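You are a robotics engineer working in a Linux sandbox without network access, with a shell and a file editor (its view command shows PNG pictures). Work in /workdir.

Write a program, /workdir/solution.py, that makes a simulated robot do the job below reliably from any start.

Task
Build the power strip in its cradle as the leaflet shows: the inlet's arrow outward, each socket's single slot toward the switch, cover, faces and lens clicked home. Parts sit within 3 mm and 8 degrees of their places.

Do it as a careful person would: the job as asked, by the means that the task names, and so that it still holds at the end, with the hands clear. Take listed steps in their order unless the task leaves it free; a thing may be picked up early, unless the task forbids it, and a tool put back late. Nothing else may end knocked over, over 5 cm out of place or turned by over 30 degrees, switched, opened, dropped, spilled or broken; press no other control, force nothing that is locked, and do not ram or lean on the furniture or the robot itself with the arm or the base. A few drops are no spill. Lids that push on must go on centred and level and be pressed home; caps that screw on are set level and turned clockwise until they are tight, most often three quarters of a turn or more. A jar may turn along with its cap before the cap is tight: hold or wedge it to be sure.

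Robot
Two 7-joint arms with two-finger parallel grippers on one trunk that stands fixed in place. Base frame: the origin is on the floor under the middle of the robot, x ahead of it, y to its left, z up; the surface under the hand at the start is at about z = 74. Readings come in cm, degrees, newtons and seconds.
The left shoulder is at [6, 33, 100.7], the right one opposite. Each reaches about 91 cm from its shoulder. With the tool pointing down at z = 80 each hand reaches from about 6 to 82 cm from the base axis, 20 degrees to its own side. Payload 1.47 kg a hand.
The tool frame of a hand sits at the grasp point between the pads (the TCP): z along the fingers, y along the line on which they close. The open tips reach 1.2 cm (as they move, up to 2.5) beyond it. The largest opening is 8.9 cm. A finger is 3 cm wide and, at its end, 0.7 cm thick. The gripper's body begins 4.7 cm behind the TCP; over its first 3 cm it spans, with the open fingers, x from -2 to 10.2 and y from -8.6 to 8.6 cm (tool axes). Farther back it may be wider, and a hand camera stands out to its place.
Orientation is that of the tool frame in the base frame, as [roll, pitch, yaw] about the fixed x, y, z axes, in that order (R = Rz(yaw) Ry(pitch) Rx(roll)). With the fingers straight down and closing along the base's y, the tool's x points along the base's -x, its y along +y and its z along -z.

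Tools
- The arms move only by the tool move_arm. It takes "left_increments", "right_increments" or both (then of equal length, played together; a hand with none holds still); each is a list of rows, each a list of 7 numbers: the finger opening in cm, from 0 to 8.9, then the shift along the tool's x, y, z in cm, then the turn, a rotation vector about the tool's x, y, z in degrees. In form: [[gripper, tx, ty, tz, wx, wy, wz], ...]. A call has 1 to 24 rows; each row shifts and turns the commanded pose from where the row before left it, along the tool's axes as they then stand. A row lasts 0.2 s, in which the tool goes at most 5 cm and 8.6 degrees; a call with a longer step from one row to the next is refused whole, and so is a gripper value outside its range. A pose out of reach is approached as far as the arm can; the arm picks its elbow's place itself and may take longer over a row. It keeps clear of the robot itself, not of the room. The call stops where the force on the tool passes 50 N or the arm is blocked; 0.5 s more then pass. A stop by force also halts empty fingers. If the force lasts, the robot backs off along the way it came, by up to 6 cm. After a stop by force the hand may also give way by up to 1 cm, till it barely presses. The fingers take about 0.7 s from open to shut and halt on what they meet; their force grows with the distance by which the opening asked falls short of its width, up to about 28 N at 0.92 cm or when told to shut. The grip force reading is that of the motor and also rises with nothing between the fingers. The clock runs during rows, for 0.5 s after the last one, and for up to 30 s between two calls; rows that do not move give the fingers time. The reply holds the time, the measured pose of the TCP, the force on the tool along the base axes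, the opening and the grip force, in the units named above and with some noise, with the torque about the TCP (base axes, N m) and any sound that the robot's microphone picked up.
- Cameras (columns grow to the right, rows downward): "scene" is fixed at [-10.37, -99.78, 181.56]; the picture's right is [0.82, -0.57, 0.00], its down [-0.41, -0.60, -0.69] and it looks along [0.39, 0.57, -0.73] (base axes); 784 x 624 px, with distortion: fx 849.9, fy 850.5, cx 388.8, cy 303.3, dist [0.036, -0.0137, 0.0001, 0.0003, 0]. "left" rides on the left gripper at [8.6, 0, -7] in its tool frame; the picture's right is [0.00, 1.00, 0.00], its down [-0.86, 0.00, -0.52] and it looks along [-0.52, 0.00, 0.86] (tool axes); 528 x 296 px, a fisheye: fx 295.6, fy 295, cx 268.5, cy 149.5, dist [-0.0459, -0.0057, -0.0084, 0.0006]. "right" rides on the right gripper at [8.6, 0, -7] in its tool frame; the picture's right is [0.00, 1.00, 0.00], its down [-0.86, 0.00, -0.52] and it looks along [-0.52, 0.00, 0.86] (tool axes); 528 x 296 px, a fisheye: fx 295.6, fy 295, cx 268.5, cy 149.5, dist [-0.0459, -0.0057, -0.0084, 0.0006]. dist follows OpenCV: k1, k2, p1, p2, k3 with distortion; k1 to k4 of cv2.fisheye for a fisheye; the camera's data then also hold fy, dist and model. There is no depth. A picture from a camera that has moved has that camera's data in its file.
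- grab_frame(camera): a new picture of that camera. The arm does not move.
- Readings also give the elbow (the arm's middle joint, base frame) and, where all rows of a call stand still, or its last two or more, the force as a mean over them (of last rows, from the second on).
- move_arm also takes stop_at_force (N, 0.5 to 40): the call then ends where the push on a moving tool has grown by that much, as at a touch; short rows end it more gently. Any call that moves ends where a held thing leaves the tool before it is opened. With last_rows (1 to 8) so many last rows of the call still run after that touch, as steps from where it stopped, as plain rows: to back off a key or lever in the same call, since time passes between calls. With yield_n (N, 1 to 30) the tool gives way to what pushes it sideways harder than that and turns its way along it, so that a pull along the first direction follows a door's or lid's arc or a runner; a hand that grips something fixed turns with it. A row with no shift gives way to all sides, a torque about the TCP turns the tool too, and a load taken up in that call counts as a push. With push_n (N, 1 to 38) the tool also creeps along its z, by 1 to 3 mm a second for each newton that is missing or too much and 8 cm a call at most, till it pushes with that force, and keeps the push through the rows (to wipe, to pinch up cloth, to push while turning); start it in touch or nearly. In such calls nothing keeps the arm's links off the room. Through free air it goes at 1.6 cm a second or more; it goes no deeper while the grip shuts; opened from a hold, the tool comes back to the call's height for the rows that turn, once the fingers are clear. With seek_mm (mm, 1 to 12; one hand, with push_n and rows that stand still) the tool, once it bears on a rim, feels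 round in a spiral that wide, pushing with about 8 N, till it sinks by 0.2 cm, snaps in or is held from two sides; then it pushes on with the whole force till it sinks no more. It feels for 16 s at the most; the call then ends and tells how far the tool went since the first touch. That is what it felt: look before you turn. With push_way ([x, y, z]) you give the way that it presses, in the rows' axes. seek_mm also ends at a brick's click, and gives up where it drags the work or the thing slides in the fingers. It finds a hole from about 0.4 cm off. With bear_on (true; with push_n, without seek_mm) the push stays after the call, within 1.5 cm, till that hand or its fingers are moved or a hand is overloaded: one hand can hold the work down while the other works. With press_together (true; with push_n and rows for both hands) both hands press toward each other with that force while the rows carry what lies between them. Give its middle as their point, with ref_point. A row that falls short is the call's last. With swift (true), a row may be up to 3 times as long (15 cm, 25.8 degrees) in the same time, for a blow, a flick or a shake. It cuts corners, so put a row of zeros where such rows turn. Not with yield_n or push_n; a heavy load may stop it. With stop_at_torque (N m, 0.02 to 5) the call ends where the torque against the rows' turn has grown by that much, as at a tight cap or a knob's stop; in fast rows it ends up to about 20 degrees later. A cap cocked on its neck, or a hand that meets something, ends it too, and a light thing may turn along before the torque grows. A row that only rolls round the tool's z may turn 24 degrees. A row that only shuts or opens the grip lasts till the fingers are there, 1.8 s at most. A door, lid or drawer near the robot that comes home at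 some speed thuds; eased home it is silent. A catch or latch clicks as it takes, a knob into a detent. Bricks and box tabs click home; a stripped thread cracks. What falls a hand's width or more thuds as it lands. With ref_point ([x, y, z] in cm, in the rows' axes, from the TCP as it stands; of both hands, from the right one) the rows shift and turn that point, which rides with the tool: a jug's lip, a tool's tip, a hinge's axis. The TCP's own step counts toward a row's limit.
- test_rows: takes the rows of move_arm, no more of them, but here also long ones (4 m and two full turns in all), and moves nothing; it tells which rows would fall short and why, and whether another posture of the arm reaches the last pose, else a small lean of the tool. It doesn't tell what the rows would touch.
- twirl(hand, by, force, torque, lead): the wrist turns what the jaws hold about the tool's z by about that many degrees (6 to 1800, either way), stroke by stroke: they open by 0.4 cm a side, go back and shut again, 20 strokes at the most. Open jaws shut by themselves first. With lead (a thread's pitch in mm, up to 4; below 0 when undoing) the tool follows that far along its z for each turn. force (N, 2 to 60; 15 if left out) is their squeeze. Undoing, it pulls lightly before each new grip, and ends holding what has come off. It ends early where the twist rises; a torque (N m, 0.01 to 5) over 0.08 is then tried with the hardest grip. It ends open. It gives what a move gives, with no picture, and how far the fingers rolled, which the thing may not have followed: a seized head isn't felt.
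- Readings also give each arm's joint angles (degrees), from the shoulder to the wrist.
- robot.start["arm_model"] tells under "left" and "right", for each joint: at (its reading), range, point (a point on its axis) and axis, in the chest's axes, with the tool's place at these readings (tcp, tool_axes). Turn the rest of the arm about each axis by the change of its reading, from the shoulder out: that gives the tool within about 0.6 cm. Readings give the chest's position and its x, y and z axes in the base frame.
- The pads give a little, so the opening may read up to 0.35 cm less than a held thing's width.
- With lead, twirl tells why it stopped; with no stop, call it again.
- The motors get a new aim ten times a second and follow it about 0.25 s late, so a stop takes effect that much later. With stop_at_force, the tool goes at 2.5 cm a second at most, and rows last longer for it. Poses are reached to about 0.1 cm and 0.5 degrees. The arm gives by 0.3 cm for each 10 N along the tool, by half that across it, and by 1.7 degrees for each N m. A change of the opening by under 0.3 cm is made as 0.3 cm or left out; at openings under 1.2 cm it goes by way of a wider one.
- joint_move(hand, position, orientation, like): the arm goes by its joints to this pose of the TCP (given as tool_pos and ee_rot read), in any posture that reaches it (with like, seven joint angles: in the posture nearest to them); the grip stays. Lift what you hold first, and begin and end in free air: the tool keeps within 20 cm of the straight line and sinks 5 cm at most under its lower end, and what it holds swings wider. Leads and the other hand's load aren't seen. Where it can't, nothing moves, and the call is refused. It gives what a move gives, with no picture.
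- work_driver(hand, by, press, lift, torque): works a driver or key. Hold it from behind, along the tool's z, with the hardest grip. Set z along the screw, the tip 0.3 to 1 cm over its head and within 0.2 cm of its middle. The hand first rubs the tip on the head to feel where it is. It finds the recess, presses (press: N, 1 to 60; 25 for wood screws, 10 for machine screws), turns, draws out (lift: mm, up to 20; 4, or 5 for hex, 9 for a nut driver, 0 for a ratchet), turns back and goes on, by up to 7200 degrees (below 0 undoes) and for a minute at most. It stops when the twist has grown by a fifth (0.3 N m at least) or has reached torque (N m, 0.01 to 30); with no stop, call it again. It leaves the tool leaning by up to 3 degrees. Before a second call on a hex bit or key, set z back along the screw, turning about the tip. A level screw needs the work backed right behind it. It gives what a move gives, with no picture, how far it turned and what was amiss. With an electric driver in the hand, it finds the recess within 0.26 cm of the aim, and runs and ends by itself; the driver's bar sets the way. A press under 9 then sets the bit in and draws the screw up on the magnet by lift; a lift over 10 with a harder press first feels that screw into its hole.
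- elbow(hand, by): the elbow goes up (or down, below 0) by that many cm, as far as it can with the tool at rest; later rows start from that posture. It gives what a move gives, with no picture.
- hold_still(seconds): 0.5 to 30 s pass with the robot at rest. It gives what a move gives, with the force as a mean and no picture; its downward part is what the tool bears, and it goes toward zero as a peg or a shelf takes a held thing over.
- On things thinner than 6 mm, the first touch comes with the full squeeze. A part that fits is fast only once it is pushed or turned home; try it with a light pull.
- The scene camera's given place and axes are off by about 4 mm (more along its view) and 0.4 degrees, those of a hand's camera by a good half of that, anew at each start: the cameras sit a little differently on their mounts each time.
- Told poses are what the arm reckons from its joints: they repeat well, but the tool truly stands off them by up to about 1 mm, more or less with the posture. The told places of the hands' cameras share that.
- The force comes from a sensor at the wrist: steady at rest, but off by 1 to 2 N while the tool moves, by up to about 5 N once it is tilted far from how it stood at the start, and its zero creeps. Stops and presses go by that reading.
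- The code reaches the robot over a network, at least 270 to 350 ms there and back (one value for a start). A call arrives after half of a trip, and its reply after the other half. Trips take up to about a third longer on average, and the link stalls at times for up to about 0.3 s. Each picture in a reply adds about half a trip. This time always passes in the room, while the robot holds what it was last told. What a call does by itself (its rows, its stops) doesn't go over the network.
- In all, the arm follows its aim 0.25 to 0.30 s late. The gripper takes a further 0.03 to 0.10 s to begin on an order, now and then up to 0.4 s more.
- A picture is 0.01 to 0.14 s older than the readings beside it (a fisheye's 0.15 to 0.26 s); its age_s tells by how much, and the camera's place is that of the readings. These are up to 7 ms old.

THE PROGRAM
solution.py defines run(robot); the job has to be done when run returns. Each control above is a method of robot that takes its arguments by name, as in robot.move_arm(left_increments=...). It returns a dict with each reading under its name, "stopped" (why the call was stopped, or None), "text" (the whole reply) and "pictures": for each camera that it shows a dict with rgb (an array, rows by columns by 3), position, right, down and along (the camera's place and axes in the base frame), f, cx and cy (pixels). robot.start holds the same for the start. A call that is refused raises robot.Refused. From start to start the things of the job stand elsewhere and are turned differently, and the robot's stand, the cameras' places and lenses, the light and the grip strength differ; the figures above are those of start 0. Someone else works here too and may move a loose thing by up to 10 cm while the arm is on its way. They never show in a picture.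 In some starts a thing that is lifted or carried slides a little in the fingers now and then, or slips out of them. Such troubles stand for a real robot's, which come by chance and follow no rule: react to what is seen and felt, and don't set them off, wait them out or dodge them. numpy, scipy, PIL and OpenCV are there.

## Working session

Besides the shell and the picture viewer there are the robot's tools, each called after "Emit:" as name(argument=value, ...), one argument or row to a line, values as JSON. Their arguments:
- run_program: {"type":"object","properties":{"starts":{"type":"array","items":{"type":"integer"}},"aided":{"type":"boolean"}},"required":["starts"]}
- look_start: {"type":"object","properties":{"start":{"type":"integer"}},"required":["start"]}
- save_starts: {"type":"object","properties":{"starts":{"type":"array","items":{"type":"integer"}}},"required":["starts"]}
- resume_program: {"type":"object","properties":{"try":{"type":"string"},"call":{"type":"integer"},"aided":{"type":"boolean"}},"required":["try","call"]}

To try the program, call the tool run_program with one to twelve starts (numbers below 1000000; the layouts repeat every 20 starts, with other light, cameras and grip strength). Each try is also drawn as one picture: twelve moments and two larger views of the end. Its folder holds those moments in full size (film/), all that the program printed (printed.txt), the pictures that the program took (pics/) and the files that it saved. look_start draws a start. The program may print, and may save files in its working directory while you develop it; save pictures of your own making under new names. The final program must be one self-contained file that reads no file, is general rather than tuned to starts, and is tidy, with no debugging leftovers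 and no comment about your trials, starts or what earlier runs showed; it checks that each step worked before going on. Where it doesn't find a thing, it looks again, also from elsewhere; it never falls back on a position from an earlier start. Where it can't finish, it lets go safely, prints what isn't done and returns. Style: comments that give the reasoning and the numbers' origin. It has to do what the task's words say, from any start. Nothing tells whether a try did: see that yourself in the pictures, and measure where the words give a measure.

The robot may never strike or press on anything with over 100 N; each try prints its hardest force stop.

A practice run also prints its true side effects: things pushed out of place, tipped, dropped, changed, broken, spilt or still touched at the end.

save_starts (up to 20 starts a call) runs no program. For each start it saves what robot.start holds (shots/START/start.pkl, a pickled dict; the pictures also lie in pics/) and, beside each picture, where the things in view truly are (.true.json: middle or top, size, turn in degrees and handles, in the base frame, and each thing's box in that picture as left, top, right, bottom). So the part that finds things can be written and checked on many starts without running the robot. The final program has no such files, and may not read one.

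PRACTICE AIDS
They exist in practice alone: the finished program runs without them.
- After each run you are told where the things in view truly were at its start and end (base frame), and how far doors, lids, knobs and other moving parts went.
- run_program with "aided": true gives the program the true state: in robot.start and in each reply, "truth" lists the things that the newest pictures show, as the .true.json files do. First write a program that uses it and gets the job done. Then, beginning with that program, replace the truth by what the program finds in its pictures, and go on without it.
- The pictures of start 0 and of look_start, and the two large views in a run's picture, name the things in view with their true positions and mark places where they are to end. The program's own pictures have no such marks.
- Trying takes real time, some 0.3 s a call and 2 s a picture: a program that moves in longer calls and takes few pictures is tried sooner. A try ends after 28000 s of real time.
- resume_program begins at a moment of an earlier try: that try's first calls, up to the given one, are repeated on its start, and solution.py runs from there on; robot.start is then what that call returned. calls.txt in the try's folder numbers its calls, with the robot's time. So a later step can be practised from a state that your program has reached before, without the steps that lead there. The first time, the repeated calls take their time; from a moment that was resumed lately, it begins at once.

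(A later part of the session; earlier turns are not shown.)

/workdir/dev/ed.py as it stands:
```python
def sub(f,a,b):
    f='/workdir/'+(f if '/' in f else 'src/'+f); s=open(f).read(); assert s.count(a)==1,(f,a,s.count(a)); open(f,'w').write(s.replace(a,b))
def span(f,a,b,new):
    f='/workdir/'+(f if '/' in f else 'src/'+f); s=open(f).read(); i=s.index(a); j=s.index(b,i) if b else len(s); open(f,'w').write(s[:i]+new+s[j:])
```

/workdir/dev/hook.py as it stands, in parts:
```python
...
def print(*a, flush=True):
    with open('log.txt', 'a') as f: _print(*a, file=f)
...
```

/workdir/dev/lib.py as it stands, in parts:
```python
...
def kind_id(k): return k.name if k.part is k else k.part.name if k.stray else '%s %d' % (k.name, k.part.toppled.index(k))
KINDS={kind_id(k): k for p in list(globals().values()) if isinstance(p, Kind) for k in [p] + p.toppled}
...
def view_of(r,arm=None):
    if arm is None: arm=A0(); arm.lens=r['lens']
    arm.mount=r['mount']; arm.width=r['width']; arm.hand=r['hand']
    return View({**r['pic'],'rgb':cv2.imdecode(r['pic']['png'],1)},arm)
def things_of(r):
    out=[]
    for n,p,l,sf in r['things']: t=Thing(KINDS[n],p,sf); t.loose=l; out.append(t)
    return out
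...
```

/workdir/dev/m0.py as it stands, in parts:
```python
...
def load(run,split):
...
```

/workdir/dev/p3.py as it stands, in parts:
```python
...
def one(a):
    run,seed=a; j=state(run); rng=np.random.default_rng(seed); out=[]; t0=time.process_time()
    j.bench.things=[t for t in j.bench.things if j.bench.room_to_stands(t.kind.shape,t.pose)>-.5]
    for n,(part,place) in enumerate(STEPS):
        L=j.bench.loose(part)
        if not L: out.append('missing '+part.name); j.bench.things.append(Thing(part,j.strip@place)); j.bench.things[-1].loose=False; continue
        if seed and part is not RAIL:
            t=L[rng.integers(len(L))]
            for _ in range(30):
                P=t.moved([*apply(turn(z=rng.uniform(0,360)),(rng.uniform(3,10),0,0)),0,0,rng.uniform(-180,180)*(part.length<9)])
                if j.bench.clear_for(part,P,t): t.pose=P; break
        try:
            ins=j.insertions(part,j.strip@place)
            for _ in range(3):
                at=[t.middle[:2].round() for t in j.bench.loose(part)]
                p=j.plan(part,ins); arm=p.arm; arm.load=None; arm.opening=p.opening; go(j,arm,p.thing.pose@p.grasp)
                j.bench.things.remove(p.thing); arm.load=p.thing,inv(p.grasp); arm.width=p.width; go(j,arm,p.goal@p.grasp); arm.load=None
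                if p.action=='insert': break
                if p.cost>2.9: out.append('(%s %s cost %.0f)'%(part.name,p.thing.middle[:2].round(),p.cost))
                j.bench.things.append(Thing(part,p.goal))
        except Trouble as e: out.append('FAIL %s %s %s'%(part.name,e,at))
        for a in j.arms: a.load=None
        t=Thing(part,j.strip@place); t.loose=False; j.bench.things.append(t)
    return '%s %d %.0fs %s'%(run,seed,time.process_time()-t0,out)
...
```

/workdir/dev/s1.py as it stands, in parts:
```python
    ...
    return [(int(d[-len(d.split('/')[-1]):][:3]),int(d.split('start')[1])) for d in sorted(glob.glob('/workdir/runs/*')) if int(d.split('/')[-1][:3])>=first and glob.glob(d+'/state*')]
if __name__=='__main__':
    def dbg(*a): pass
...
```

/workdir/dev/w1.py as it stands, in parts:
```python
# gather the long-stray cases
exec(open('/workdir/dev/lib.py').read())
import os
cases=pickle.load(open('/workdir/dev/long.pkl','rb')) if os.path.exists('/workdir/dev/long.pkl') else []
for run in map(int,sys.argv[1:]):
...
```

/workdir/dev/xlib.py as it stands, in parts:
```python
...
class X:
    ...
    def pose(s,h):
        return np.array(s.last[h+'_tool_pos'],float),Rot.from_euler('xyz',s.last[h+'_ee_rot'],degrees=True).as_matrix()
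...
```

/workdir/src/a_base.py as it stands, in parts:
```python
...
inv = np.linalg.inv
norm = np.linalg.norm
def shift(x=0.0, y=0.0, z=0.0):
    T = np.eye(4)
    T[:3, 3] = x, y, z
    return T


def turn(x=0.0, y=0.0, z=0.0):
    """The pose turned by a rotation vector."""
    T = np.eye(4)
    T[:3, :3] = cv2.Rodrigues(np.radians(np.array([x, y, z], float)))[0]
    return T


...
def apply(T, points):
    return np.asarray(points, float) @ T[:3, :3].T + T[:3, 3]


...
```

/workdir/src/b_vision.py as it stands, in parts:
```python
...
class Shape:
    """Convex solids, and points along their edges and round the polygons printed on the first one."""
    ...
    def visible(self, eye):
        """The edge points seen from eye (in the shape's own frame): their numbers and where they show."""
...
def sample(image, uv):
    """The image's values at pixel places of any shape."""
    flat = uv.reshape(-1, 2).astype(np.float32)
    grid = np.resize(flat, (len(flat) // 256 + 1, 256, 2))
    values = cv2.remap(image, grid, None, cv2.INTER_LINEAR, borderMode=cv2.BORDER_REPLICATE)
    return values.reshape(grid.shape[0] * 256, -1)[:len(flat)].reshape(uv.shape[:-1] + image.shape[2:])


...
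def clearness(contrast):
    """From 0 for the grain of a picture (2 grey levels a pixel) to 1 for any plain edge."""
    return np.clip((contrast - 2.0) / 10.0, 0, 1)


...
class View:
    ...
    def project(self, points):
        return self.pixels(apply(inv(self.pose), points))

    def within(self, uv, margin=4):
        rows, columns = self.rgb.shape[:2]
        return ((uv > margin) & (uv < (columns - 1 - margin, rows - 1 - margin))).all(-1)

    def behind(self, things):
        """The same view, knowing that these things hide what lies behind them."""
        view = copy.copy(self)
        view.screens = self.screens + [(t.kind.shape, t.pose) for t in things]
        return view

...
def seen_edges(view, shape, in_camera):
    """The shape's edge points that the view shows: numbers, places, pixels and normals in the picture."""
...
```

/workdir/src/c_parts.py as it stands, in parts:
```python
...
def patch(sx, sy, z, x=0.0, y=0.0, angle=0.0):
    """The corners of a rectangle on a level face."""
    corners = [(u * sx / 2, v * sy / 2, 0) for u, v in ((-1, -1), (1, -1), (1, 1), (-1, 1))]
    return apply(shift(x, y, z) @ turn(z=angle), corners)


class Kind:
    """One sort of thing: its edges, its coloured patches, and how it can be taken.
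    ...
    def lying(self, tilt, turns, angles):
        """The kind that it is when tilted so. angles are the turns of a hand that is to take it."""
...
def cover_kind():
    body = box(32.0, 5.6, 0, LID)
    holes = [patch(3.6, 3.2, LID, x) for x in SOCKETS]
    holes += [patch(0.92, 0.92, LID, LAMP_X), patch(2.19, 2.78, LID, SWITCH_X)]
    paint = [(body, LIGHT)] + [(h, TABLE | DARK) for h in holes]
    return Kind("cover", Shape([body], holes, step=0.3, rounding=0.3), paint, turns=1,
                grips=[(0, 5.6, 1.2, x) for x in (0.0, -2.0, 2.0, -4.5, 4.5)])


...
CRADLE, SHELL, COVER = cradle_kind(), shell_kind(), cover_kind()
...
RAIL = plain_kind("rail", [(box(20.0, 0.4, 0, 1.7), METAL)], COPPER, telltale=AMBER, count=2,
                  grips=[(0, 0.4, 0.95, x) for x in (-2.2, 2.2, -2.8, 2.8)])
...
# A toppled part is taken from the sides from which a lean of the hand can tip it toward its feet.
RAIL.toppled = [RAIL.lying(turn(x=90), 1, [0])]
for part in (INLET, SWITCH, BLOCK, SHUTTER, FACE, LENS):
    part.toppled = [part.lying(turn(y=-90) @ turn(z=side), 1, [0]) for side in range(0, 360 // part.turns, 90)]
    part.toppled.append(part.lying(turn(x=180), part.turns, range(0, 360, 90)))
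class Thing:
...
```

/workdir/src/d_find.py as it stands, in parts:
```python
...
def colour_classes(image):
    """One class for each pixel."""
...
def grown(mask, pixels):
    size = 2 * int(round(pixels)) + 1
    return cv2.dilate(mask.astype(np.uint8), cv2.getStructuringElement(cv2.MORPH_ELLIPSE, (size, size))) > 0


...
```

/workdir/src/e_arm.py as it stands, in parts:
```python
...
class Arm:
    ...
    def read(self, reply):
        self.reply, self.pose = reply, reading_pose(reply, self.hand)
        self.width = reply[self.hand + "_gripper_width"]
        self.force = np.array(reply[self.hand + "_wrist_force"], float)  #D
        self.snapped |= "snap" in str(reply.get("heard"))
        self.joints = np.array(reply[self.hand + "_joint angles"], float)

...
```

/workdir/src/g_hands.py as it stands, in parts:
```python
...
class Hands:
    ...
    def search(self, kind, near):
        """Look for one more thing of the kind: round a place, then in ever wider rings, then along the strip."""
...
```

View /tmp/a.png

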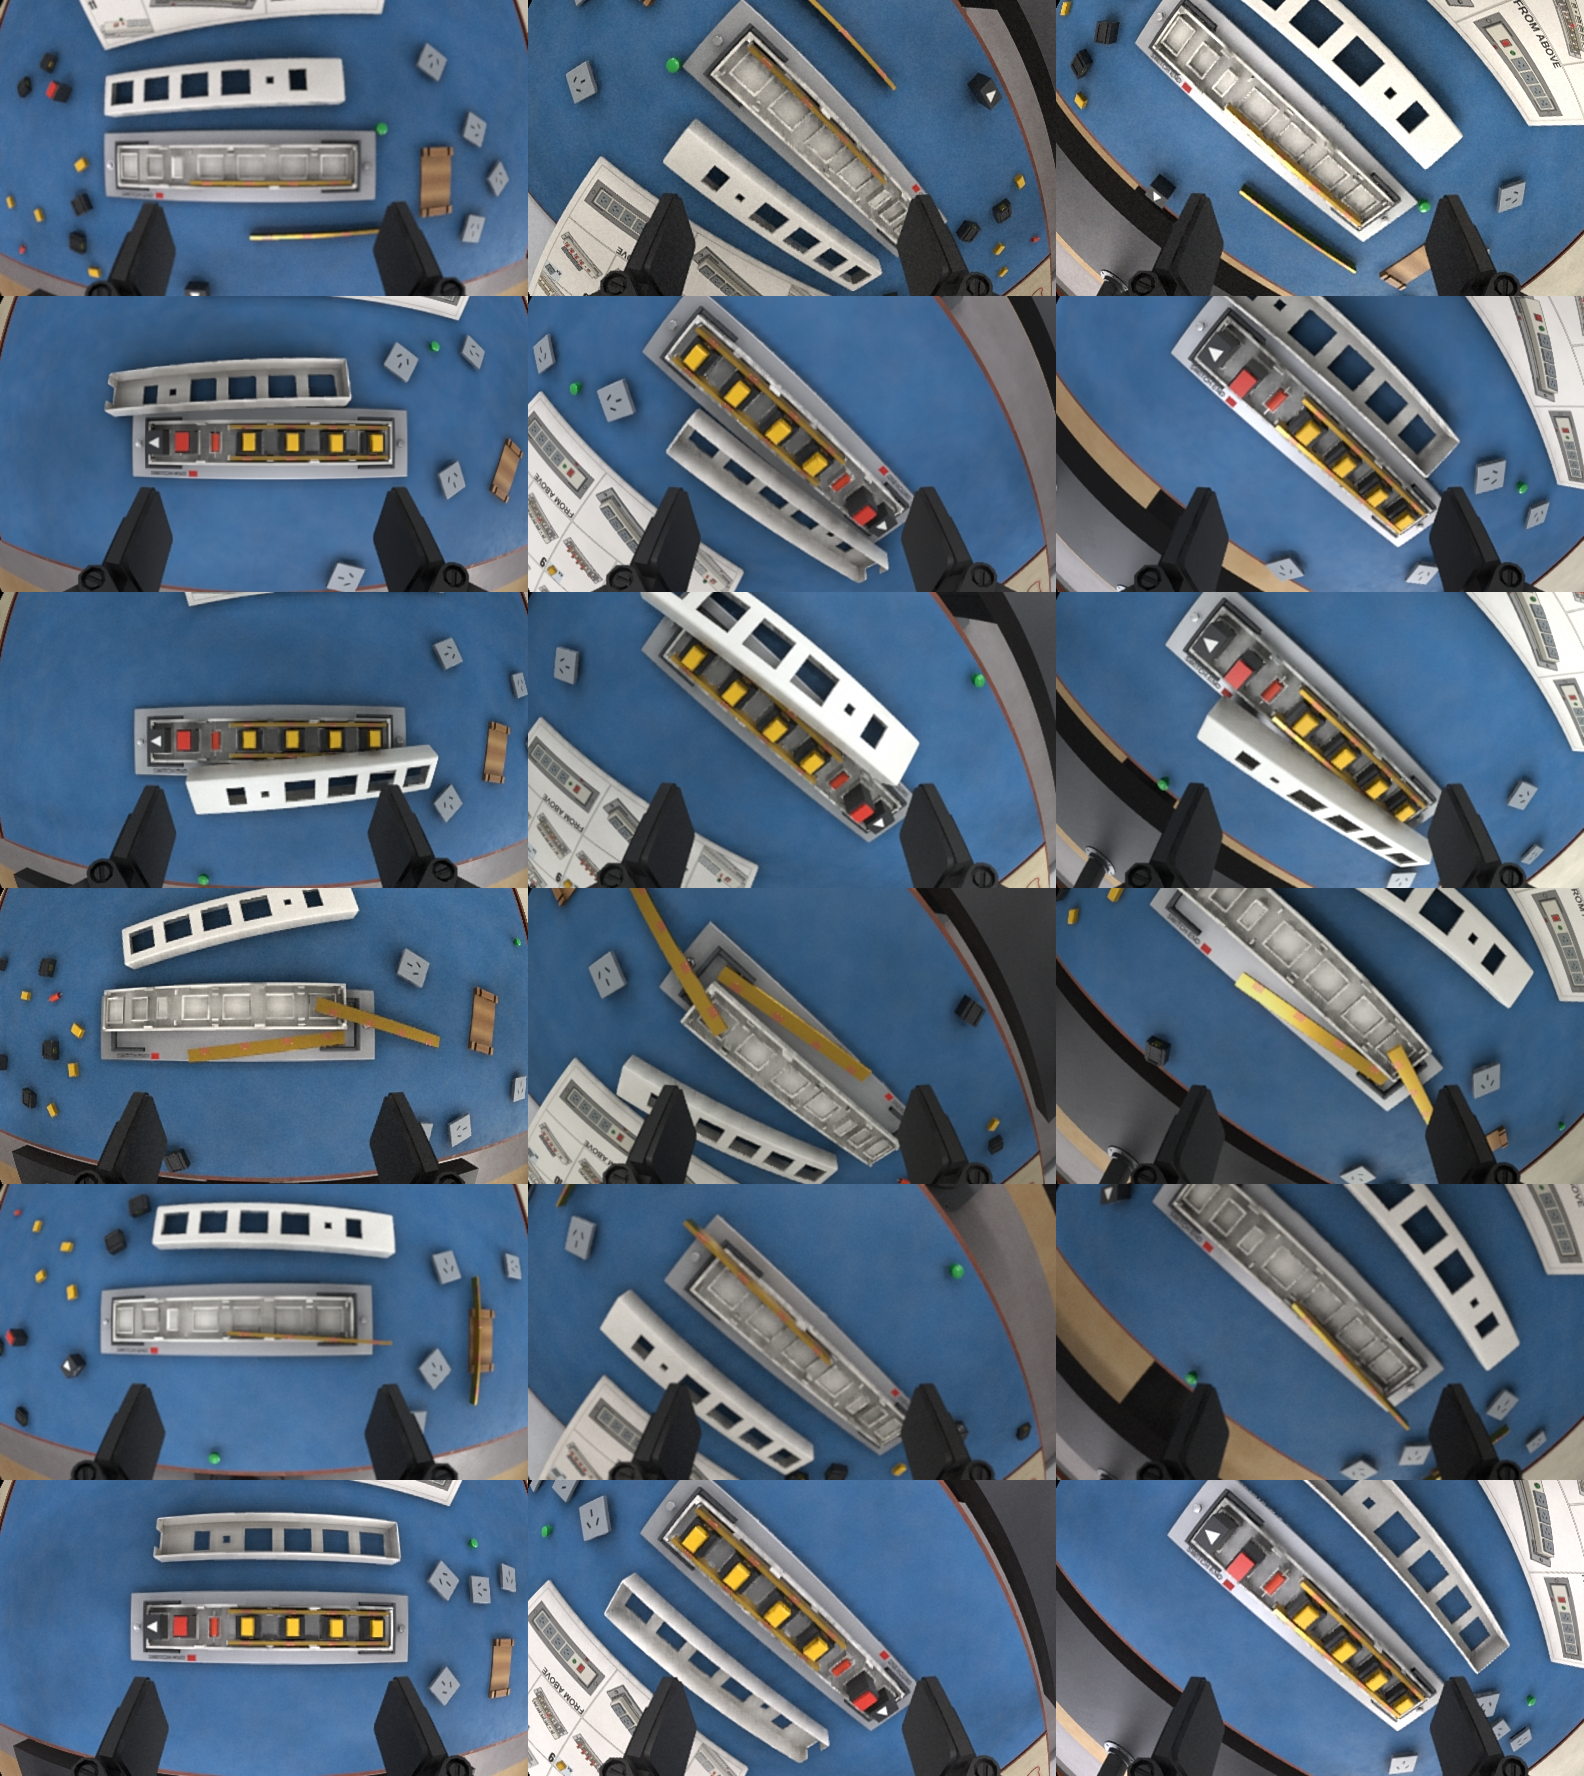

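```bash
cd /workdir && awk '/^\[98\] DROPPED/,/^\[182\] TROUBLE/' runs/032_start5/log.txt | cut -c1-170 | grep -v "^    \.\(10[0-9]\|11[0-9]\|12[0-9]\) " | head -120
```

```text
[98] DROPPED rail 3 [39.8  -8.24 81.04]
Looking in its seat: the rail slipped out of the fingers
[98] TROUBLE the rail slipped out of the fingers over its seat
    .99 r 1  [39.77 -6.06 84.57] off [ 0.    0.01  0.02  0.2  -0.1  -0.  ] F [-0.1 -0.2 -0.3] w 1.09 J [ 13. 135. -51.]  
[101] strip [ 0.05 -0.05 -0.13] 0.75
[101] after [ 1.42 -0.36  0.18  0.09 -0.39  0.04] 1.49 0.58
[101] TROUBLE the rail is not home 
Trying again: the rail is not home
[102] PLAN rail insert right [39.56 -9.75 76.13] yaw -89.84 lean -0.0 0.4 2.2 [39.88 -8.28 75.1 ]
[104] close rail [39.5  -9.87 76.13] -89.81 0.65
[106] bottom [ 0.05  0.16 -0.  ] -0.12 0.5
[107] held 0.24 [ 0.27  0.06 -0.07 -0.19  0.21  0.13]
[111] load [-0.01  0.02 -0.    0.01  0.01  0.05  0.  ] 0.11 [ 0.28 -0.11 -0.07 -0.03 -0.27 -0.14 -0.  ] 0.53 across 0.15
[111] strip [-0.01  0.01 -0.12] 0.22
[112] touch rail [0.08 0.05 0.56] [-0.27 -0.13 -0.3 ] [0.  0.  0.2]
[113] pressed rail [0.07 0.11 0.56] [-0.37 -0.33 -0.3 ] [ 0.3 -0.3  0.7]
[115] load [ 0.    0.   -0.    0.    0.    0.01 -0.  ] 0.51 [-0.03  0.   -0.05  0.    0.34  0.02 -0.  ] 0.52 across -0.06
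[115] strip [0.05 0.11 0.01] 0.24
[116] touch rail [0.09 0.01 0.58] [ 0.14 -0.03 -0.03] [0.7 0.  0. ]
[117] pressed rail [ 0.06 -0.01  0.61] [ 0.04 -0.13 -0.13] [-0.5  0.2  1. ]
[119] load [-0.   -0.01 -0.   -0.   -0.    0.02  0.  ] 0.52 [ 0.   -0.01 -0.   -0.   -0.56  0.01 -0.  ] 0.54 across 0.0
[119] strip [ 0.09  0.05 -0.44] 0.31
[120] touch rail [0.11 0.05 0.61] [ 0.03 -0.13 -0.2 ] [ 0.1 -0.5  1. ]
[121] pressed rail [0.16 0.11 0.62] [ 0.03 -0.43 -0.1 ] [ 0.4 -0.4  0.4]
[123] load [-0.   -0.01 -0.   -0.    0.01 -0.01 -0.  ] 0.53 [ 0.02 -0.01 -0.08 -0.    0.33 -0.   -0.  ] 0.54 across -0.04
[123] strip [0.02 0.03 0.04] 0.24
[124] touch rail [0.08 0.07 0.62] [ 0.25  0.17 -0.17] [ 0.  -0.2 -0.1]
[125] pressed rail [0.1  0.05 0.62] [ 0.05 -0.23 -0.27] [-0.3 -0.3  0.6]
[127] load [ 0.   -0.01  0.   -0.   -0.01 -0.04  0.  ] 0.48 [-0.06 -0.03  0.17  0.01 -1.74 -0.09  0.  ] 0.55 across 0.08
[127] strip [ 0.04  0.02 -0.07] 0.26
[128] touch rail [0.17 0.   0.66] [ 0.04 -0.23 -0.11] [-0.1 -0.2  0. ]
[129] pressed rail [0.14 0.02 0.64] [-0.06 -0.43 -0.21] [-0.3 -0.1  0.7]
    .130 r 2  [40.24 -6.67 80.39] off [ 0.09 -0.06 -0.01  0.14  0.07 -0.21] F [ 0.3 -0.3 -1.7] w 0.16 J [ 14. 136. -50.]  
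[131] load [ 0.   -0.01  0.    0.03 -0.03 -0.01  0.  ] 0.5 [-0.   -0.02  0.1   0.04 -1.47  0.01  0.  ] 0.53 across 0.07
[131] strip [ 0.12  0.01 -0.1 ] 0.24
    .132 r 10 {'stop_at_force': 6.0} [40.07 -6.52 79.07] off [ 0.03  0.1   1.47  0.21  0.   -0.18] F [-0.1 -0.5  0.1] w 0.13 J [ 14. 137. -49.] stopped in row 8 (right ha
[132] touch rail [0.03 0.1  0.67] [ 0.21  0.   -0.18] [-0.1 -0.5  0.1]
    .133 r 17 {'stop_at_force': 19.8} [40.14 -6.45 79.08] off [ 0.07  0.07  2.56  0.01 -0.2  -0.18] F [-0.1 -0.6  0.7] w 0.13 J [ 14. 137. -48.] stopped in row 8 (right h
[133] pressed rail [0.07 0.07 0.68] [ 0.01 -0.2  -0.18] [-0.1 -0.6  0.7]
    .134 r 2  [40.02 -6.62 80.38] off [-0.02  0.   -0.02  0.01 -0.1  -0.18] F [ 0.3 -0.3 -1.6] w 0.16 J [ 14. 137. -49.]  
[135] load [ 0.   -0.    0.    0.04 -0.03  0.01  0.  ] 0.46 [-0.02 -0.01  0.09  0.03 -1.19 -0.01  0.  ] 0.51 across 0.05
[135] strip [-0.08  0.1   0.01] 0.24
    .136 r 10 {'stop_at_force': 6.0} [40.02 -6.67 79.09] off [ 0.07  0.07  1.49 -0.02 -0.16 -0.29] F [ 0.2 -0.3  0.6] w 0.13 J [ 14. 137. -48.] stopped in row 8 (right ha
[136] touch rail [0.07 0.07 0.69] [-0.02 -0.16 -0.29] [ 0.2 -0.3  0.6]
    .137 r 17 {'stop_at_force': 19.8} [40.15 -6.56 79.1 ] off [ 0.13  0.11  2.58 -0.12 -0.36 -0.39] F [ 0.3 -0.3  0.6] w 0.13 J [ 14. 137. -48.] stopped in row 8 (right h
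[137] pressed rail [0.13 0.11 0.7 ] [-0.12 -0.36 -0.39] [ 0.3 -0.3  0.6]
    .138 r 2  [39.98 -6.73 80.34] off [ 0.03  0.01 -0.06  0.08  0.14 -0.39] F [ 0.2 -0.2 -1.4] w 0.13 J [ 15. 137. -50.]  
[139] load [ 0.01 -0.01  0.    0.02 -0.03  0.01  0.  ] 0.49 [-0.11 -0.03  0.16  0.   -1.85 -0.05  0.  ] 0.57 across 0.02
[139] strip [ 0.15 -0.02 -0.12] 0.25
    .140 r 10 {'stop_at_force': 6.0} [40.24 -6.43 79.15] off [ 0.04 -0.    1.38  0.13 -0.06 -0.22] F [0.4 0.  0.1] w 0.13 J [ 15. 138. -51.] stopped in row 8 (right hand)
[140] touch rail [ 0.04 -0.    0.58] [ 0.13 -0.06 -0.22] [0.4 0.  0.1]
    .141 r 16 {'stop_at_force': 19.8} [40.28 -6.39 79.16] off [ 0.04  0.04  2.48  0.03 -0.26 -0.32] F [ 0.1 -0.3  0.3] w 0.08 J [ 15. 138. -51.] stopped in row 8 (right h
[141] pressed rail [0.04 0.04 0.59] [ 0.03 -0.26 -0.32] [ 0.1 -0.3  0.3]
    .142 r 2  [40.16 -6.44 80.62] off [-0.04 -0.01  0.05  0.03 -0.26 -0.32] F [ 0.3 -0.4 -0.3] w 0.0 J [ 15. 138. -51.] stopped in row 2 (right hand): the held thing left
Looking in its seat: the rail slipped out of the fingers
[142] TROUBLE the rail slipped out of the fingers over its seat
    .143 r 1  [40.15 -6.42 82.61] off [-0.01  0.02  0.05 -0.    0.   -0.  ] F [ 0.4 -0.4 -0.3] w 1.09 J [ 16. 137. -52.]  
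    .144 r 1  [40.15 -6.42 82.59] off [ 0.    0.   -0.02 -0.    0.   -0.  ] F [ 0.4 -0.3 -0.3] w 8.88 J [ 16. 137. -52.]  
[145] strip [ 0.01  0.01 -0.08] 0.23
[145] after [ 1.47  0.07 -0.12  0.07  1.49 -0.46] 1.56 0.6
[145] TROUBLE the rail is not home 
Trying again: the rail is not home
[146] PLAN rail insert right [ 42.13 -45.16  75.3 ] yaw 168.08 lean 8.0 0.4 2.2 [39.88 -8.28 75.1 ]
    .147 r 1  [40.14 -6.45 83.63] off [-0.01 -0.03 -0.02 -0.    0.   -0.  ] F [ 0.2 -0.1 -0.3] w 2.16 J [ 16. 137. -53.]  
    .148 r 22  [ 44.13 -45.62  88.74] off [ 0.02 -0.04 -0.04  0.12  0.08  0.13] F [ 0.3 -0.2 -0.2] w 2.16 J [ -6. 146.  -7.]  
[149] close rail [ 42.23 -45.16  75.3 ] 168.45 0.91
    .150 r 23 {'stop_at_force': 6.0} [ 44.16 -45.46  78.06] off [-0.06  0.1  -0.02  0.02  0.1  -0.15] F [ 0.2 -0.1 -0.3] w 2.16 J [ -6. 150. -10.]  
[151] bottom [-0.09 -0.03  0.  ] -0.12 0.84
    .152 r 1  [ 44.17 -45.46  78.1 ] off [ 0.01  0.    0.04  0.02  0.1  -0.15] F [ 0.2  0.  -0.2] w 0.4 J [ -6. 150. -10.]  
[152] held 0.4 [-0.02  0.14  0.02  0.    0.1  -0.03]
    .153 r 3  [ 44.11 -45.47  84.82] off [-0.05 -0.01  0.1   0.02  0.1  -0.15] F [ 0.5 -0.3 -0.7] w 0.4 J [ -6. 148.  -7.]  
    .154 r 24  [33.9  -6.22 84.63] off [ 0.03  0.02 -0.07  0.2  -0.1   0.32] F [ 0.3 -0.1 -0.4] w 0.4 J [ -1. 149. -57.]  
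    .155 r 2  [39.91 -6.24 84.63] off [ 0.04 -0.   -0.07  0.2   0.    0.15] F [ 0.5 -0.1 -0.5] w 0.4 J [ -4. 139. -63.]  
    .156 r 9 {'stop_at_force': 6.0} [39.85 -6.17 80.73] off [-0.02  0.07 -0.02  0.2   0.    0.15] F [ 0.4  0.3 -0.6] w 0.4 J [ -3. 140. -66.]  
[157] load [ 0.01  0.03  0.   -0.01  0.    0.11  0.  ] 0.91 [ 0.02  0.03  0.04 -0.01  0.66  0.12  0.  ] 0.93 across 0.04
[157] strip [-0.13  0.06 -0.1 ] 0.26
    .158 r 10 {'stop_at_force': 6.0} [39.75 -6.21 79.49] off [ 0.05 -0.02  1.54 -0.1  -0.19  0.  ] F [0.5 0.1 1.7] w 0.4 J [ -2. 141. -66.] stopped in row 8 (right hand):
[158] touch rail [ 0.05 -0.02  0.74] [-0.1  -0.19  0.  ] [0.5 0.1 1.7]
    .159 r 17 {'stop_at_force': 19.8} [39.75 -6.19 79.43] off [ 0.    0.02  2.57 -0.39 -0.39 -0.23] F [-0.6 -0.4  4.2] w 0.4 J [ -2. 141. -65.] stopped in row 9 (right ha
[159] pressed rail [0.   0.02 0.68] [-0.39 -0.39 -0.23] [-0.6 -0.4  4.2]
    .160 r 2  [39.65 -6.25 80.55] off [-0.05 -0.06 -0.2  -0.3   0.1   0.24] F [ 0.3 -0.2 -0.9] w 0.4 J [ -2. 141. -65.]  
[161] load [-0.   -0.    0.    0.    0.01 -0.01  0.  ] 0.92 [-0.   -0.    0.03  0.    0.32 -0.01  0.  ] 0.93 across 0.02
[161] strip [ 0.12 -0.06 -0.04] 0.29
    .162 r 10 {'stop_at_force': 6.0} [40.09 -6.31 79.97] off [0.13 0.1  2.03 0.01 0.   0.18] F [ 0.1  0.  -0.7] w 0.4 J [ -2. 140. -66.] stopped in row 5 (right hand): F 
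[162] touch rail [0.13 0.1  1.23] [0.01 0.   0.18] [ 0.1  0.  -0.7]
    .163 r 1  [40.03 -6.44 80.8 ] off [ 0.07 -0.03  0.06  0.01  0.    0.08] F [ 0.4  0.1 -0.5] w 0.4 J [ -2. 140. -66.]  
[164] load [ 0.    0.    0.    0.01 -0.01 -0.04  0.  ] 0.84 [-0.01 -0.    0.05  0.   -0.72 -0.03  0.  ] 0.87 across 0.02
[164] strip [ 0.3  -0.02 -0.13] 0.28
    .165 r 10 {'stop_at_force': 6.0} [40.14 -6.12 79.46] off [ 0.    0.05  1.49 -0.4  -0.1  -0.01] F [ 0.6  0.4 -0.1] w 0.4 J [ -2. 140. -65.] stopped in row 7 (right han
[165] touch rail [0.   0.05 0.69] [-0.4  -0.1  -0.01] [ 0.6  0.4 -0.1]
    .166 r 17 {'stop_at_force': 19.8} [40.24 -5.94 79.49] off [ 0.1   0.18  2.61 -0.2  -0.19 -0.12] F [-0.4  0.4  2.8] w 0.4 J [ -2. 140. -65.] stopped in row 9 (right ha
[166] pressed rail [0.1  0.18 0.72] [-0.2  -0.19 -0.12] [-0.4  0.4  2.8]
    .167 r 2  [40.15 -6.17 80.59] off [ 0.01  0.   -0.18 -0.3  -0.1  -0.21] F [ 0.4 -0.1 -0.7] w 0.4 J [ -2. 140. -64.]  
[168] load [-0.01  0.    0.    0.01  0.01 -0.04  0.  ] 0.9 [-0.01  0.    0.04  0.01  0.2  -0.04  0.  ] 0.9 across 0.02
[168] strip [-0.01  0.04 -0.05] 0.17
    .169 r 10 {'stop_at_force': 6.0} [39.81 -6.12 78.49] off [-0.01  0.08  0.54  0.21 -0.29 -0.06] F [0.2 0.6 0.1] w 0.4 J [ -1. 141. -67.] stopped in row 10 (right hand)
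[169] touch rail [-0.01  0.08 -0.26] [ 0.21 -0.29 -0.06] [0.2 0.6 0.1]
    .170 r 9 {'stop_at_force': 16.5} [39.82 -6.05 78.51] off [ 0.01  0.07  1.41  0.21  0.01 -0.12] F [ 0.5  0.  -0.5] w 0.4 J [ -1. 141. -67.] stopped in row 7 (right han
[170] pressed rail [ 0.01  0.07 -0.24] [ 0.21  0.01 -0.12] [ 0.5  0.  -0.5]
[170] seated rail right [ 0.12 -0.    0.26 -0.01  0.21  0.12] [0. 0.] -0.03
    .171 r 1  [39.8  -6.11 78.52] off [-0.01  0.01  0.01  0.21  0.01 -0.12] F [ 0.5  0.3 -0.1] w 1.09 J [ -1. 141. -67.]  
    .172 r 2  [39.79 -6.12 82.49] off [-0.02  0.   -0.02  0.21  0.01 -0.12] F [-0.3 -0.1 -0.1] w 1.09 J [ -1. 140. -64.]  
    .173 r 1  [39.79 -6.09 82.48] off [ 0.    0.03 -0.01  0.21  0.01 -0.12] F [ 0.  -0.1 -0.3] w 8.88 J [ -1. 140. -64.]  
[174] strip [-0.02 -0.01 -0.07] 0.18
[174] after [-0.27 -0.09 -0.29  0.01 -0.02  0.2 ] 0.42 0.9
    .175 r 1  [39.79 -6.09 82.48] off [ 0.    0.03 -0.01  0.21  0.01 -0.12] F [ 0.1 -0.3 -0.3] w 0.0 J [ -1. 140. -64.]  
    .176 r 13 {'stop_at_force': 6.0} [39.87 -6.1  79.11] off [ 0.08  0.02  0.17  0.11  0.   -0.12] F [ 0.1 -1.   4. ] w 0.0 J [ -0. 141. -66.]  
    .177 r 16 {'stop_at_force': 33.0} [39.59 -6.19 77.83] off [-0.2  -0.07  1.2  -0.39  0.1  -0.01] F [ 1.1 -0.3  1.2] w 0.0 J [ -0. 141. -66.] stopped in row 10 (right h
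[177] press_top -1.61 False
    .178 r 2  [39.63 -6.29 80.82] off [-0.16 -0.17 -0.01 -0.29  0.1  -0.11] F [ 0.1  0.1 -0.3] w 0.0 J [ -1. 141. -64.]  {'stops so far': '1, the hardest at 50 N'}
[178] TROUBLE the rail is not home 
Trying again: the rail is not home
[179] PLAN rail insert right [39.77 -8.02 75.67] yaw 90.39 lean -0.0 0.4 2.2 [39.88 -8.28 75.1 ]
    .180 r 2  [39.61 -6.18 83.76] off [-0.02  0.11 -0.01 -0.29  0.1  -0.11] F [ 0.2 -0.1 -0.1] w 2.21 J [ -1. 140. -62.]  {'stops so far': '1, the hardest at 50 N'}
    .181 r 24  [39.79 -5.76 88.6 ] off [ 0.04  0.06  0.01 -0.48  0.41  0.01] F [ 0.2  0.  -0.2] w 2.21 J [  2. 131. 129.]  {'stops so far': '1, the hardest at 50 N'}
[182] close rail [41.29 -9.93 75.67] -89.73 0.74
[182] TROUBLE no hand can get at the rail 
```

```bash
cd /workdir && cp -r src dev/src_r31 && cat > /tmp/e.py <<'EOF'
exec(open('/workdir/dev/ed.py').read())
sub('c_parts.py', """    return Kind("cover", Shape([body], holes, step=0.3, rounding=0.3), paint, turns=1,""",
"""    return Kind("cover", Shape([body], holes + [patch(31.4, 5.0, 0)], step=0.3, rounding=0.3), paint, turns=1,""")
sub('c_parts.py', """RAIL.toppled = [RAIL.lying(turn(x=90), 1, [0])]
""", """RAIL.toppled = [RAIL.lying(turn(x=90), 1, [0])]
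COVER.toppled = [COVER.lying(tilt, 1, [0]) for tilt in (turn(x=90), turn(x=90) @ turn(z=180), turn(x=180))]
""")
EOF
python3 /tmp/e.py; cat > dev/w2.py <<'EOF'
def edge_field(view, part, things):
    gx, gy = np.gradient(view.image, axis=(1, 0))
    square = -((gx + 1j * gy) ** 2).sum(-1)
    weight = clearness(2*np.sqrt(np.abs(square))-EF) * grown(colour_classes(view.image) & part.telltale, 2)
    known = np.zeros(weight.shape, np.uint8)
    for t in things:
        _, _, uv, normal = seen_edges(view, t.kind.shape, inv(view.pose) @ t.pose)
        known[tuple(uv.round().astype(int).T[::-1])] = 1
    weight[grown(known, 2)] *= KW
    field = square / (np.abs(square) + 1e-6) * weight
    return np.dstack([field.real, field.imag]).astype(np.float32)
EF=4; KW=0.25
def lined_poses(kind, views, fields, centre):
    random = np.random.default_rng(0)
    index = random.choice(kind.shape.visible(kind.middle + (0, 0, 40))[0], 60)
    points = kind.shape.points[index] - kind.middle
    points = np.float32([points, points + 0.1 * kind.shape.tangents[index]])
    def merit(x, blur):
        R = Rotation.from_euler('xyz', x[:, 3:], degrees=True).as_matrix()
        placed = x[:, None, None, :3] + points @ R.transpose(0, 2, 1)[:, None]
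        total = 0
        for view, field in zip(views, fields):
            uv = view.project(placed)
            way = (uv[:, 1] - uv[:, 0]) @ (1, 1j)
            value = sample(cv2.GaussianBlur(field, (0, 0), blur), uv[:, 0]) @ (1, 1j)
            total += ((value * way.conj() / way).real * view.within(uv[:, 0])).mean(1)
        return total / len(views)
    x = np.c_[centre + random.uniform((-16, -16, 0.2), (16, 16, 6), (N0, 3)), random.normal(0, (20, 4), (N0, 2)), random.uniform(0, 360, N0)]
    score = merit(x, 4)
    for keep, scatter, blur, rounds in ((1500, 1.0, 4, 8), (400, 0.5, 2, 25), (100, 0.2, 1, 40)):
        x = x[np.argsort(-score)[:keep]]
        score = merit(x, blur)
        for _ in range(rounds):
            step = scatter * random.standard_normal(x.shape) * (5, 0.7, 0.7, 12, 2, 3)
            step[:, :3] = Rotation.from_euler('xyz', x[:, 3:], degrees=True).apply(step[:, :3])
            better = merit(x + step, blur)
            x, score = x + step * (better > score)[:, None], np.maximum(better, score)
    poses = []
    for v, s in zip(x[np.argsort(-score)], -np.sort(-score)):
        T = shift(*v[:3]) @ turn(z=v[5]) @ turn(y=v[4]) @ turn(x=v[3])
        if all(norm((T - U)[:3, 3]) > 0.6 or np.abs(np.diag(inv(T) @ U)).min() < 0.95 for U, _ in poses):
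            poses.append((T, s))
    return [(T @ shift(*-kind.middle) @ kind.lie, s) for T, s in poses]
N0=20000
EOF
cat > dev/w3.py <<'EOF'
exec(open('/workdir/dev/lib.py').read()); exec(open('/workdir/dev/w2.py').read())
import re, os, multiprocessing as mp, warnings
warnings.simplefilter('ignore'); exec(os.environ.get('X',''))
CASES=[c for c in pickle.load(open('/workdir/dev/long.pkl','rb')) if re.search(sys.argv[1] if sys.argv[1:] else '',c['id']+c['part'])]
def one(i):
    c=CASES[i]; t0=time.process_time(); part=KINDS[c['part']]; things=things_of(c)
    views=[view_of(r).behind(things) for r in c['views']]
    F=[edge_field(v,part,things) for v in views]; out='%s %s %s'%(c['id'],c['part'],c['truth'])
    for kind in [part]+part.toppled:
        P=lined_poses(kind,views,F,c['centre'])
        for T,s in P[:3]:
            t=Thing(part,T); out+='\n   %s %.2f err %s yaw %.0f tilt %.0f'%(kind_id(kind)[-7:],s,t.middle-c['truth'][0],np.degrees(np.arctan2(T[1,0],T[0,0])),np.degrees(np.arccos(T[2,2])))
    return out+' %.0fs'%(time.process_time()-t0)
if __name__=='__main__':
    cv2.setNumThreads(1)
    with mp.Pool(2) as p:
        for m in p.imap(one,range(len(CASES))): print(m,flush=True)
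EOF
OMP_NUM_THREADS=1 python3 dev/w3.py
```

```text
32:1:144 rail (array([ 37.8, -15.7,  74.8]), -89.0, 0)
   rail 0.72 err [ 0.63 -0.1  -0.1 ] yaw 89 tilt 62
   rail 0.70 err [0.94 0.31 0.67] yaw -90 tilt 73
   rail 0.70 err [-0.92 -0.06  0.59] yaw 87 tilt 104
    rail 0 0.65 err [ 0.1  -0.23  0.52] yaw -91 tilt 163
    rail 0 0.64 err [0.23 1.03 0.6 ] yaw 91 tilt 19
    rail 0 0.62 err [ 0.04 -0.14 -0.22] yaw -90 tilt 163 10s
32:10:435 cover (array([59.1,  2.8, 76. ]), -88.0, 170)
   cover 0.57 err [ 1.46  0.94 -1.27] yaw -88 tilt 75
   cover 0.57 err [ 1.18 -3.28 -1.7 ] yaw 94 tilt 76
   cover 0.56 err [ 1.47  0.98 -1.99] yaw -88 tilt 86
   cover 0 0.71 err [ 0.1   1.12 -0.55] yaw 91 tilt 166
   cover 0 0.70 err [5.7  0.03 0.34] yaw 91 tilt 8
   cover 0 0.68 err [5.59 1.03 0.27] yaw 92 tilt 5
   cover 1 0.66 err [ 0.03 -2.91 -0.4 ] yaw -88 tilt 166
   cover 1 0.66 err [ 0.29  0.39 -0.92] yaw -90 tilt 165
   cover 1 0.65 err [-0.09  0.36 -0.38] yaw 92 tilt 18
   cover 2 0.67 err [-0.15 -0.22 -1.01] yaw 92 tilt 166
   cover 2 0.67 err [-0.01 -0.3  -1.75] yaw 91 tilt 164
   cover 2 0.63 err [-0.4  -0.17 -0.44] yaw -89 tilt 160 21s
32:4:333 cover (array([ 41.8, -19.5,  76.8]), -85.0, 32)
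   cover 0.54 err [-0.01  0.18 -0.12] yaw 95 tilt 31
   cover 0.53 err [-0.03 -0.1  -0.67] yaw -85 tilt 32
   cover 0.46 err [ 0.41 -4.95 -0.36] yaw -85 tilt 31
   cover 0 0.55 err [-0.02 -0.16 -0.44] yaw -85 tilt 152
   cover 0 0.52 err [-0.63 -0.05 -2.53] yaw -85 tilt 113
   cover 0 0.51 err [-4.15 -0.44 -2.99] yaw -86 tilt 42
   cover 1 0.56 err [ 0.21 -0.6  -0.14] yaw -85 tilt 31
   cover 1 0.56 err [ 0.29 -3.06  0.83] yaw -85 tilt 13
   cover 1 0.53 err [-1.13  0.21 -2.68] yaw -84 tilt 86
   cover 2 0.65 err [0.18 0.29 0.18] yaw -85 tilt 152
   cover 2 0.60 err [-0.03  0.7  -0.31] yaw -84 tilt 151
   cover 2 0.54 err [-0.16  0.37 -1.24] yaw -85 tilt 164 22s
32:5:202 rail (array([ 41.7, -23.7,  75.8]), 76.0, 88)
   rail 0.52 err [-4.28 14.69 -1.05] yaw 96 tilt 80
   rail 0.51 err [-1.37  1.33 -0.13] yaw 76 tilt 74
   rail 0.49 err [-2.61 15.29 -1.11] yaw -84 tilt 79
    rail 0 0.42 err [ 0.05 -0.06 -0.21] yaw -103 tilt 103
    rail 0 0.39 err [-3.42 15.82 -0.8 ] yaw -83 tilt 174
    rail 0 0.39 err [-2.68 15.55 -1.16] yaw 96 tilt 73 10s
32:6:98 rail (array([ 59.4, -13.8,  76.9]), -94.0, 4)
   rail 0.45 err [-0.61 -0.22 -0.02] yaw 86 tilt 86
   rail 0.45 err [ 1.09  0.11 -0.05] yaw 85 tilt 89
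   rail 0.42 err [ 0.82 -0.28 -0.76] yaw 86 tilt 71
    rail 0 0.43 err [-0.14  0.14  0.68] yaw 86 tilt 175
    rail 0 0.41 err [-0.1  -0.19 -0.09] yaw -93 tilt 8
    rail 0 0.41 err [ 0.12 -3.81  0.76] yaw -94 tilt 169 12s
32:8:320 cover (array([53.4, -9.5, 75.5]), -90.0, 180)
   cover 0.67 err [-3.73 -0.29 -0.98] yaw 89 tilt 76
   cover 0.65 err [-3.5   0.21 -1.65] yaw -92 tilt 75
   cover 0.64 err [-3.81  2.75 -0.98] yaw -89 tilt 75
   cover 0 0.79 err [-5.33  0.55 -0.67] yaw 90 tilt 172
   cover 0 0.77 err [-4.75  0.01 -2.1 ] yaw -90 tilt 21
   cover 0 0.77 err [-5.43 -0.11 -0.72] yaw -89 tilt 9
   cover 1 0.79 err [-5.43 -0.2  -0.73] yaw -89 tilt 174
   cover 1 0.75 err [ 0.32 -0.25  0.08] yaw -88 tilt 11
   cover 1 0.74 err [-4.87 -0.65 -2.02] yaw 91 tilt 15
   cover 2 0.72 err [-0.02 -0.12  0.16] yaw -90 tilt 179
   cover 2 0.72 err [ 0.35 -0.31 -0.49] yaw 90 tilt 174
   cover 2 0.71 err [-0.04  0.25 -0.77] yaw 87 tilt 171 19s
```

```bash
cd /workdir && cat > dev/w2.py <<'EOF'
def edge_field(view, part, things):
    gx, gy = np.gradient(view.image, axis=(1, 0))
    square = -((gx + 1j * gy) ** 2).sum(-1)
    slope = np.sqrt(np.abs(square)) + 1e-3
    coloured = grown(colour_classes(view.image) & part.telltale, 2)
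    known = np.zeros(slope.shape, np.uint8)
    for t in things:
        _, _, uv, normal = seen_edges(view, t.kind.shape, inv(view.pose) @ t.pose)
        known[tuple(uv.round().astype(int).T[::-1])] = 1
    field = square / ndimage.maximum_filter(slope, 3) ** 2 * clearness(slope) * coloured * np.where(grown(known, 2), KW, 1)
    field *= (slope / ndimage.maximum_filter(slope, 3)) ** PW
    return np.dstack([field.real, field.imag, coloured]).astype(np.float32)
KW=0.25; PW=2; CW=0.3; COST=0.15
def lined_poses(kind, views, fields, centre):
    random = np.random.default_rng(0)
    shape = kind.shape
    index = random.choice(len(shape.points), NP, replace=False)
    points = shape.points[index] - kind.middle
    sides = np.array([shape.side1[index], shape.side2[index]])
    pairs = np.float32([points, points + 0.1 * shape.tangents[index]])
    def merit(x, blur):
        R = Rotation.from_euler('xyz', x[:, 3:], degrees=True)
        placed = x[:, None, None, :3] + pairs @ R.inv().as_matrix()[:, None]
        total = -np.maximum(0, centre[2] - 0.2 - placed[..., 2].min((1, 2)))
        for view, field in zip(views, fields):
            uv = view.project(placed)
            eye = R.inv().apply(view.pose[:3, 3] - x[:, :3])
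            seen = (sides @ eye.T > (sides * points).sum(-1, keepdims=True)).any(0).T & view.within(uv[:, 0])
            way = (uv[:, 1] - uv[:, 0]) @ (1, 1j)
            value = sample(cv2.GaussianBlur(field, (0, 0), blur), uv[:, 0])
            along = np.minimum(1.5 * blur * (value @ (1, 1j, 0) * way.conj() / way).real, 1)
            total += ((along - COST + CW * (value[..., 2] - 1)) * seen).mean(1)
        return total / len(views)
    x = np.c_[centre + random.uniform((-16, -16, 0.2), (16, 16, 6), (N0, 3)), random.normal(0, (999 if kind.toppled else 20, 4, 999), (N0, 3))]
    score = merit(x, 4)
    for keep, scatter, blur, rounds in ((1000, 1.0, 4, 10), (400, 0.5, 2, 25), (150, 0.2, 1, 40)):
        x = x[np.argsort(-score)[:keep]]
        score = merit(x, blur)
        for _ in range(rounds):
            step = scatter * random.standard_normal(x.shape) * (5, 0.7, 0.7, 20, 2, 3) * (random.random(x.shape) < 0.5)
            step[:, :3] = Rotation.from_euler('xyz', x[:, 3:], degrees=True).apply(step[:, :3])
            better = merit(x + step, blur)
            x, score = x + step * (better > score)[:, None], np.maximum(better, score)
    poses = []
    for v, s in zip(x[np.argsort(-score)], -np.sort(-score)):
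        T = shift(*v[:3]) @ turn(z=v[5]) @ turn(y=v[4]) @ turn(x=v[3])
        if all(norm((T - U)[:3, 3]) > 0.6 or np.abs(np.diag(inv(T) @ U)).min() < 0.95 for U, _ in poses):
            poses.append((T, s))
    return [(T @ shift(*-kind.middle) @ kind.lie, s) for T, s in poses]
N0=20000; NP=80
EOF
sed -i 's/for kind in \[part\]+part.toppled:/for kind in [part]:/; s/P\[:3\]/P[:5]/' dev/w3.py; OMP_NUM_THREADS=1 python3 dev/w3.py
```

```text
32:1:144 rail (array([ 37.8, -15.7,  74.8]), -89.0, 0)
   rail 0.12 err [-0.12  0.33  0.25] yaw 91 tilt 167
   rail 0.12 err [-0.09  1.04  0.05] yaw 91 tilt 173
   rail 0.09 err [0.09 0.37 0.93] yaw -88 tilt 168
   rail 0.08 err [ 0.01 -0.55  0.38] yaw -91 tilt 15
   rail 0.07 err [ 0.23 -0.85  1.5 ] yaw 91 tilt 163 8s
32:10:435 cover (array([59.1,  2.8, 76. ]), -88.0, 170)
   cover 0.11 err [ 0.16 -0.08 -0.52] yaw 91 tilt 177
   cover 0.11 err [ 0.28 -2.16 -0.36] yaw 92 tilt 176
   cover 0.10 err [ 0.12  0.65 -0.13] yaw -88 tilt 176
   cover 0.09 err [-0.26 -0.18 -0.02] yaw 89 tilt 177
   cover 0.09 err [-0.74  0.27  0.13] yaw 89 tilt 167 8s
32:4:333 cover (array([ 41.8, -19.5,  76.8]), -85.0, 32)
   cover 0.09 err [ 0.11 -0.69 -0.12] yaw 94 tilt 150
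   cover 0.08 err [ 0.18 -0.05  0.34] yaw -85 tilt 148
   cover 0.03 err [-0.16 -1.15  0.41] yaw 94 tilt 84
   cover 0.02 err [ 0.11  0.2  -0.87] yaw -84 tilt 167
   cover 0.02 err [0.34 0.54 0.14] yaw 96 tilt 143 8s
32:5:202 rail (array([ 41.7, -23.7,  75.8]), 76.0, 88)
   rail 0.12 err [-2.67 15.68 -0.92] yaw -84 tilt 103
   rail 0.10 err [-2.69 15.64 -0.96] yaw 97 tilt 96
   rail 0.07 err [-2.04  9.99 -0.62] yaw -83 tilt 88
   rail 0.06 err [-2.08 10.9  -1.11] yaw -83 tilt 88
   rail 0.06 err [-2.57 14.65 -0.98] yaw 97 tilt 77 8s
32:6:98 rail (array([ 59.4, -13.8,  76.9]), -94.0, 4)
   rail 0.08 err [-0.15 -2.18  0.27] yaw -94 tilt 176
   rail 0.07 err [0.02 0.35 0.22] yaw 86 tilt 177
   rail 0.04 err [ 0.05  0.6  -0.43] yaw 86 tilt 177
   rail 0.03 err [-0.04 -0.07 -0.56] yaw -94 tilt 173
   rail 0.02 err [ 0.08 -0.95  1.1 ] yaw -93 tilt 177 8s
32:8:320 cover (array([53.4, -9.5, 75.5]), -90.0, 180)
   cover 0.14 err [-0.08  1.1   0.37] yaw -90 tilt 178
   cover 0.11 err [ 0.11 -0.02  0.41] yaw -91 tilt 169
   cover 0.10 err [-0.09 -2.4   0.49] yaw 90 tilt 178
   cover 0.09 err [-0.58  2.42  2.54] yaw -90 tilt 97
   cover 0.08 err [-1.06 -0.65  3.5 ] yaw 90 tilt 92 7s
```

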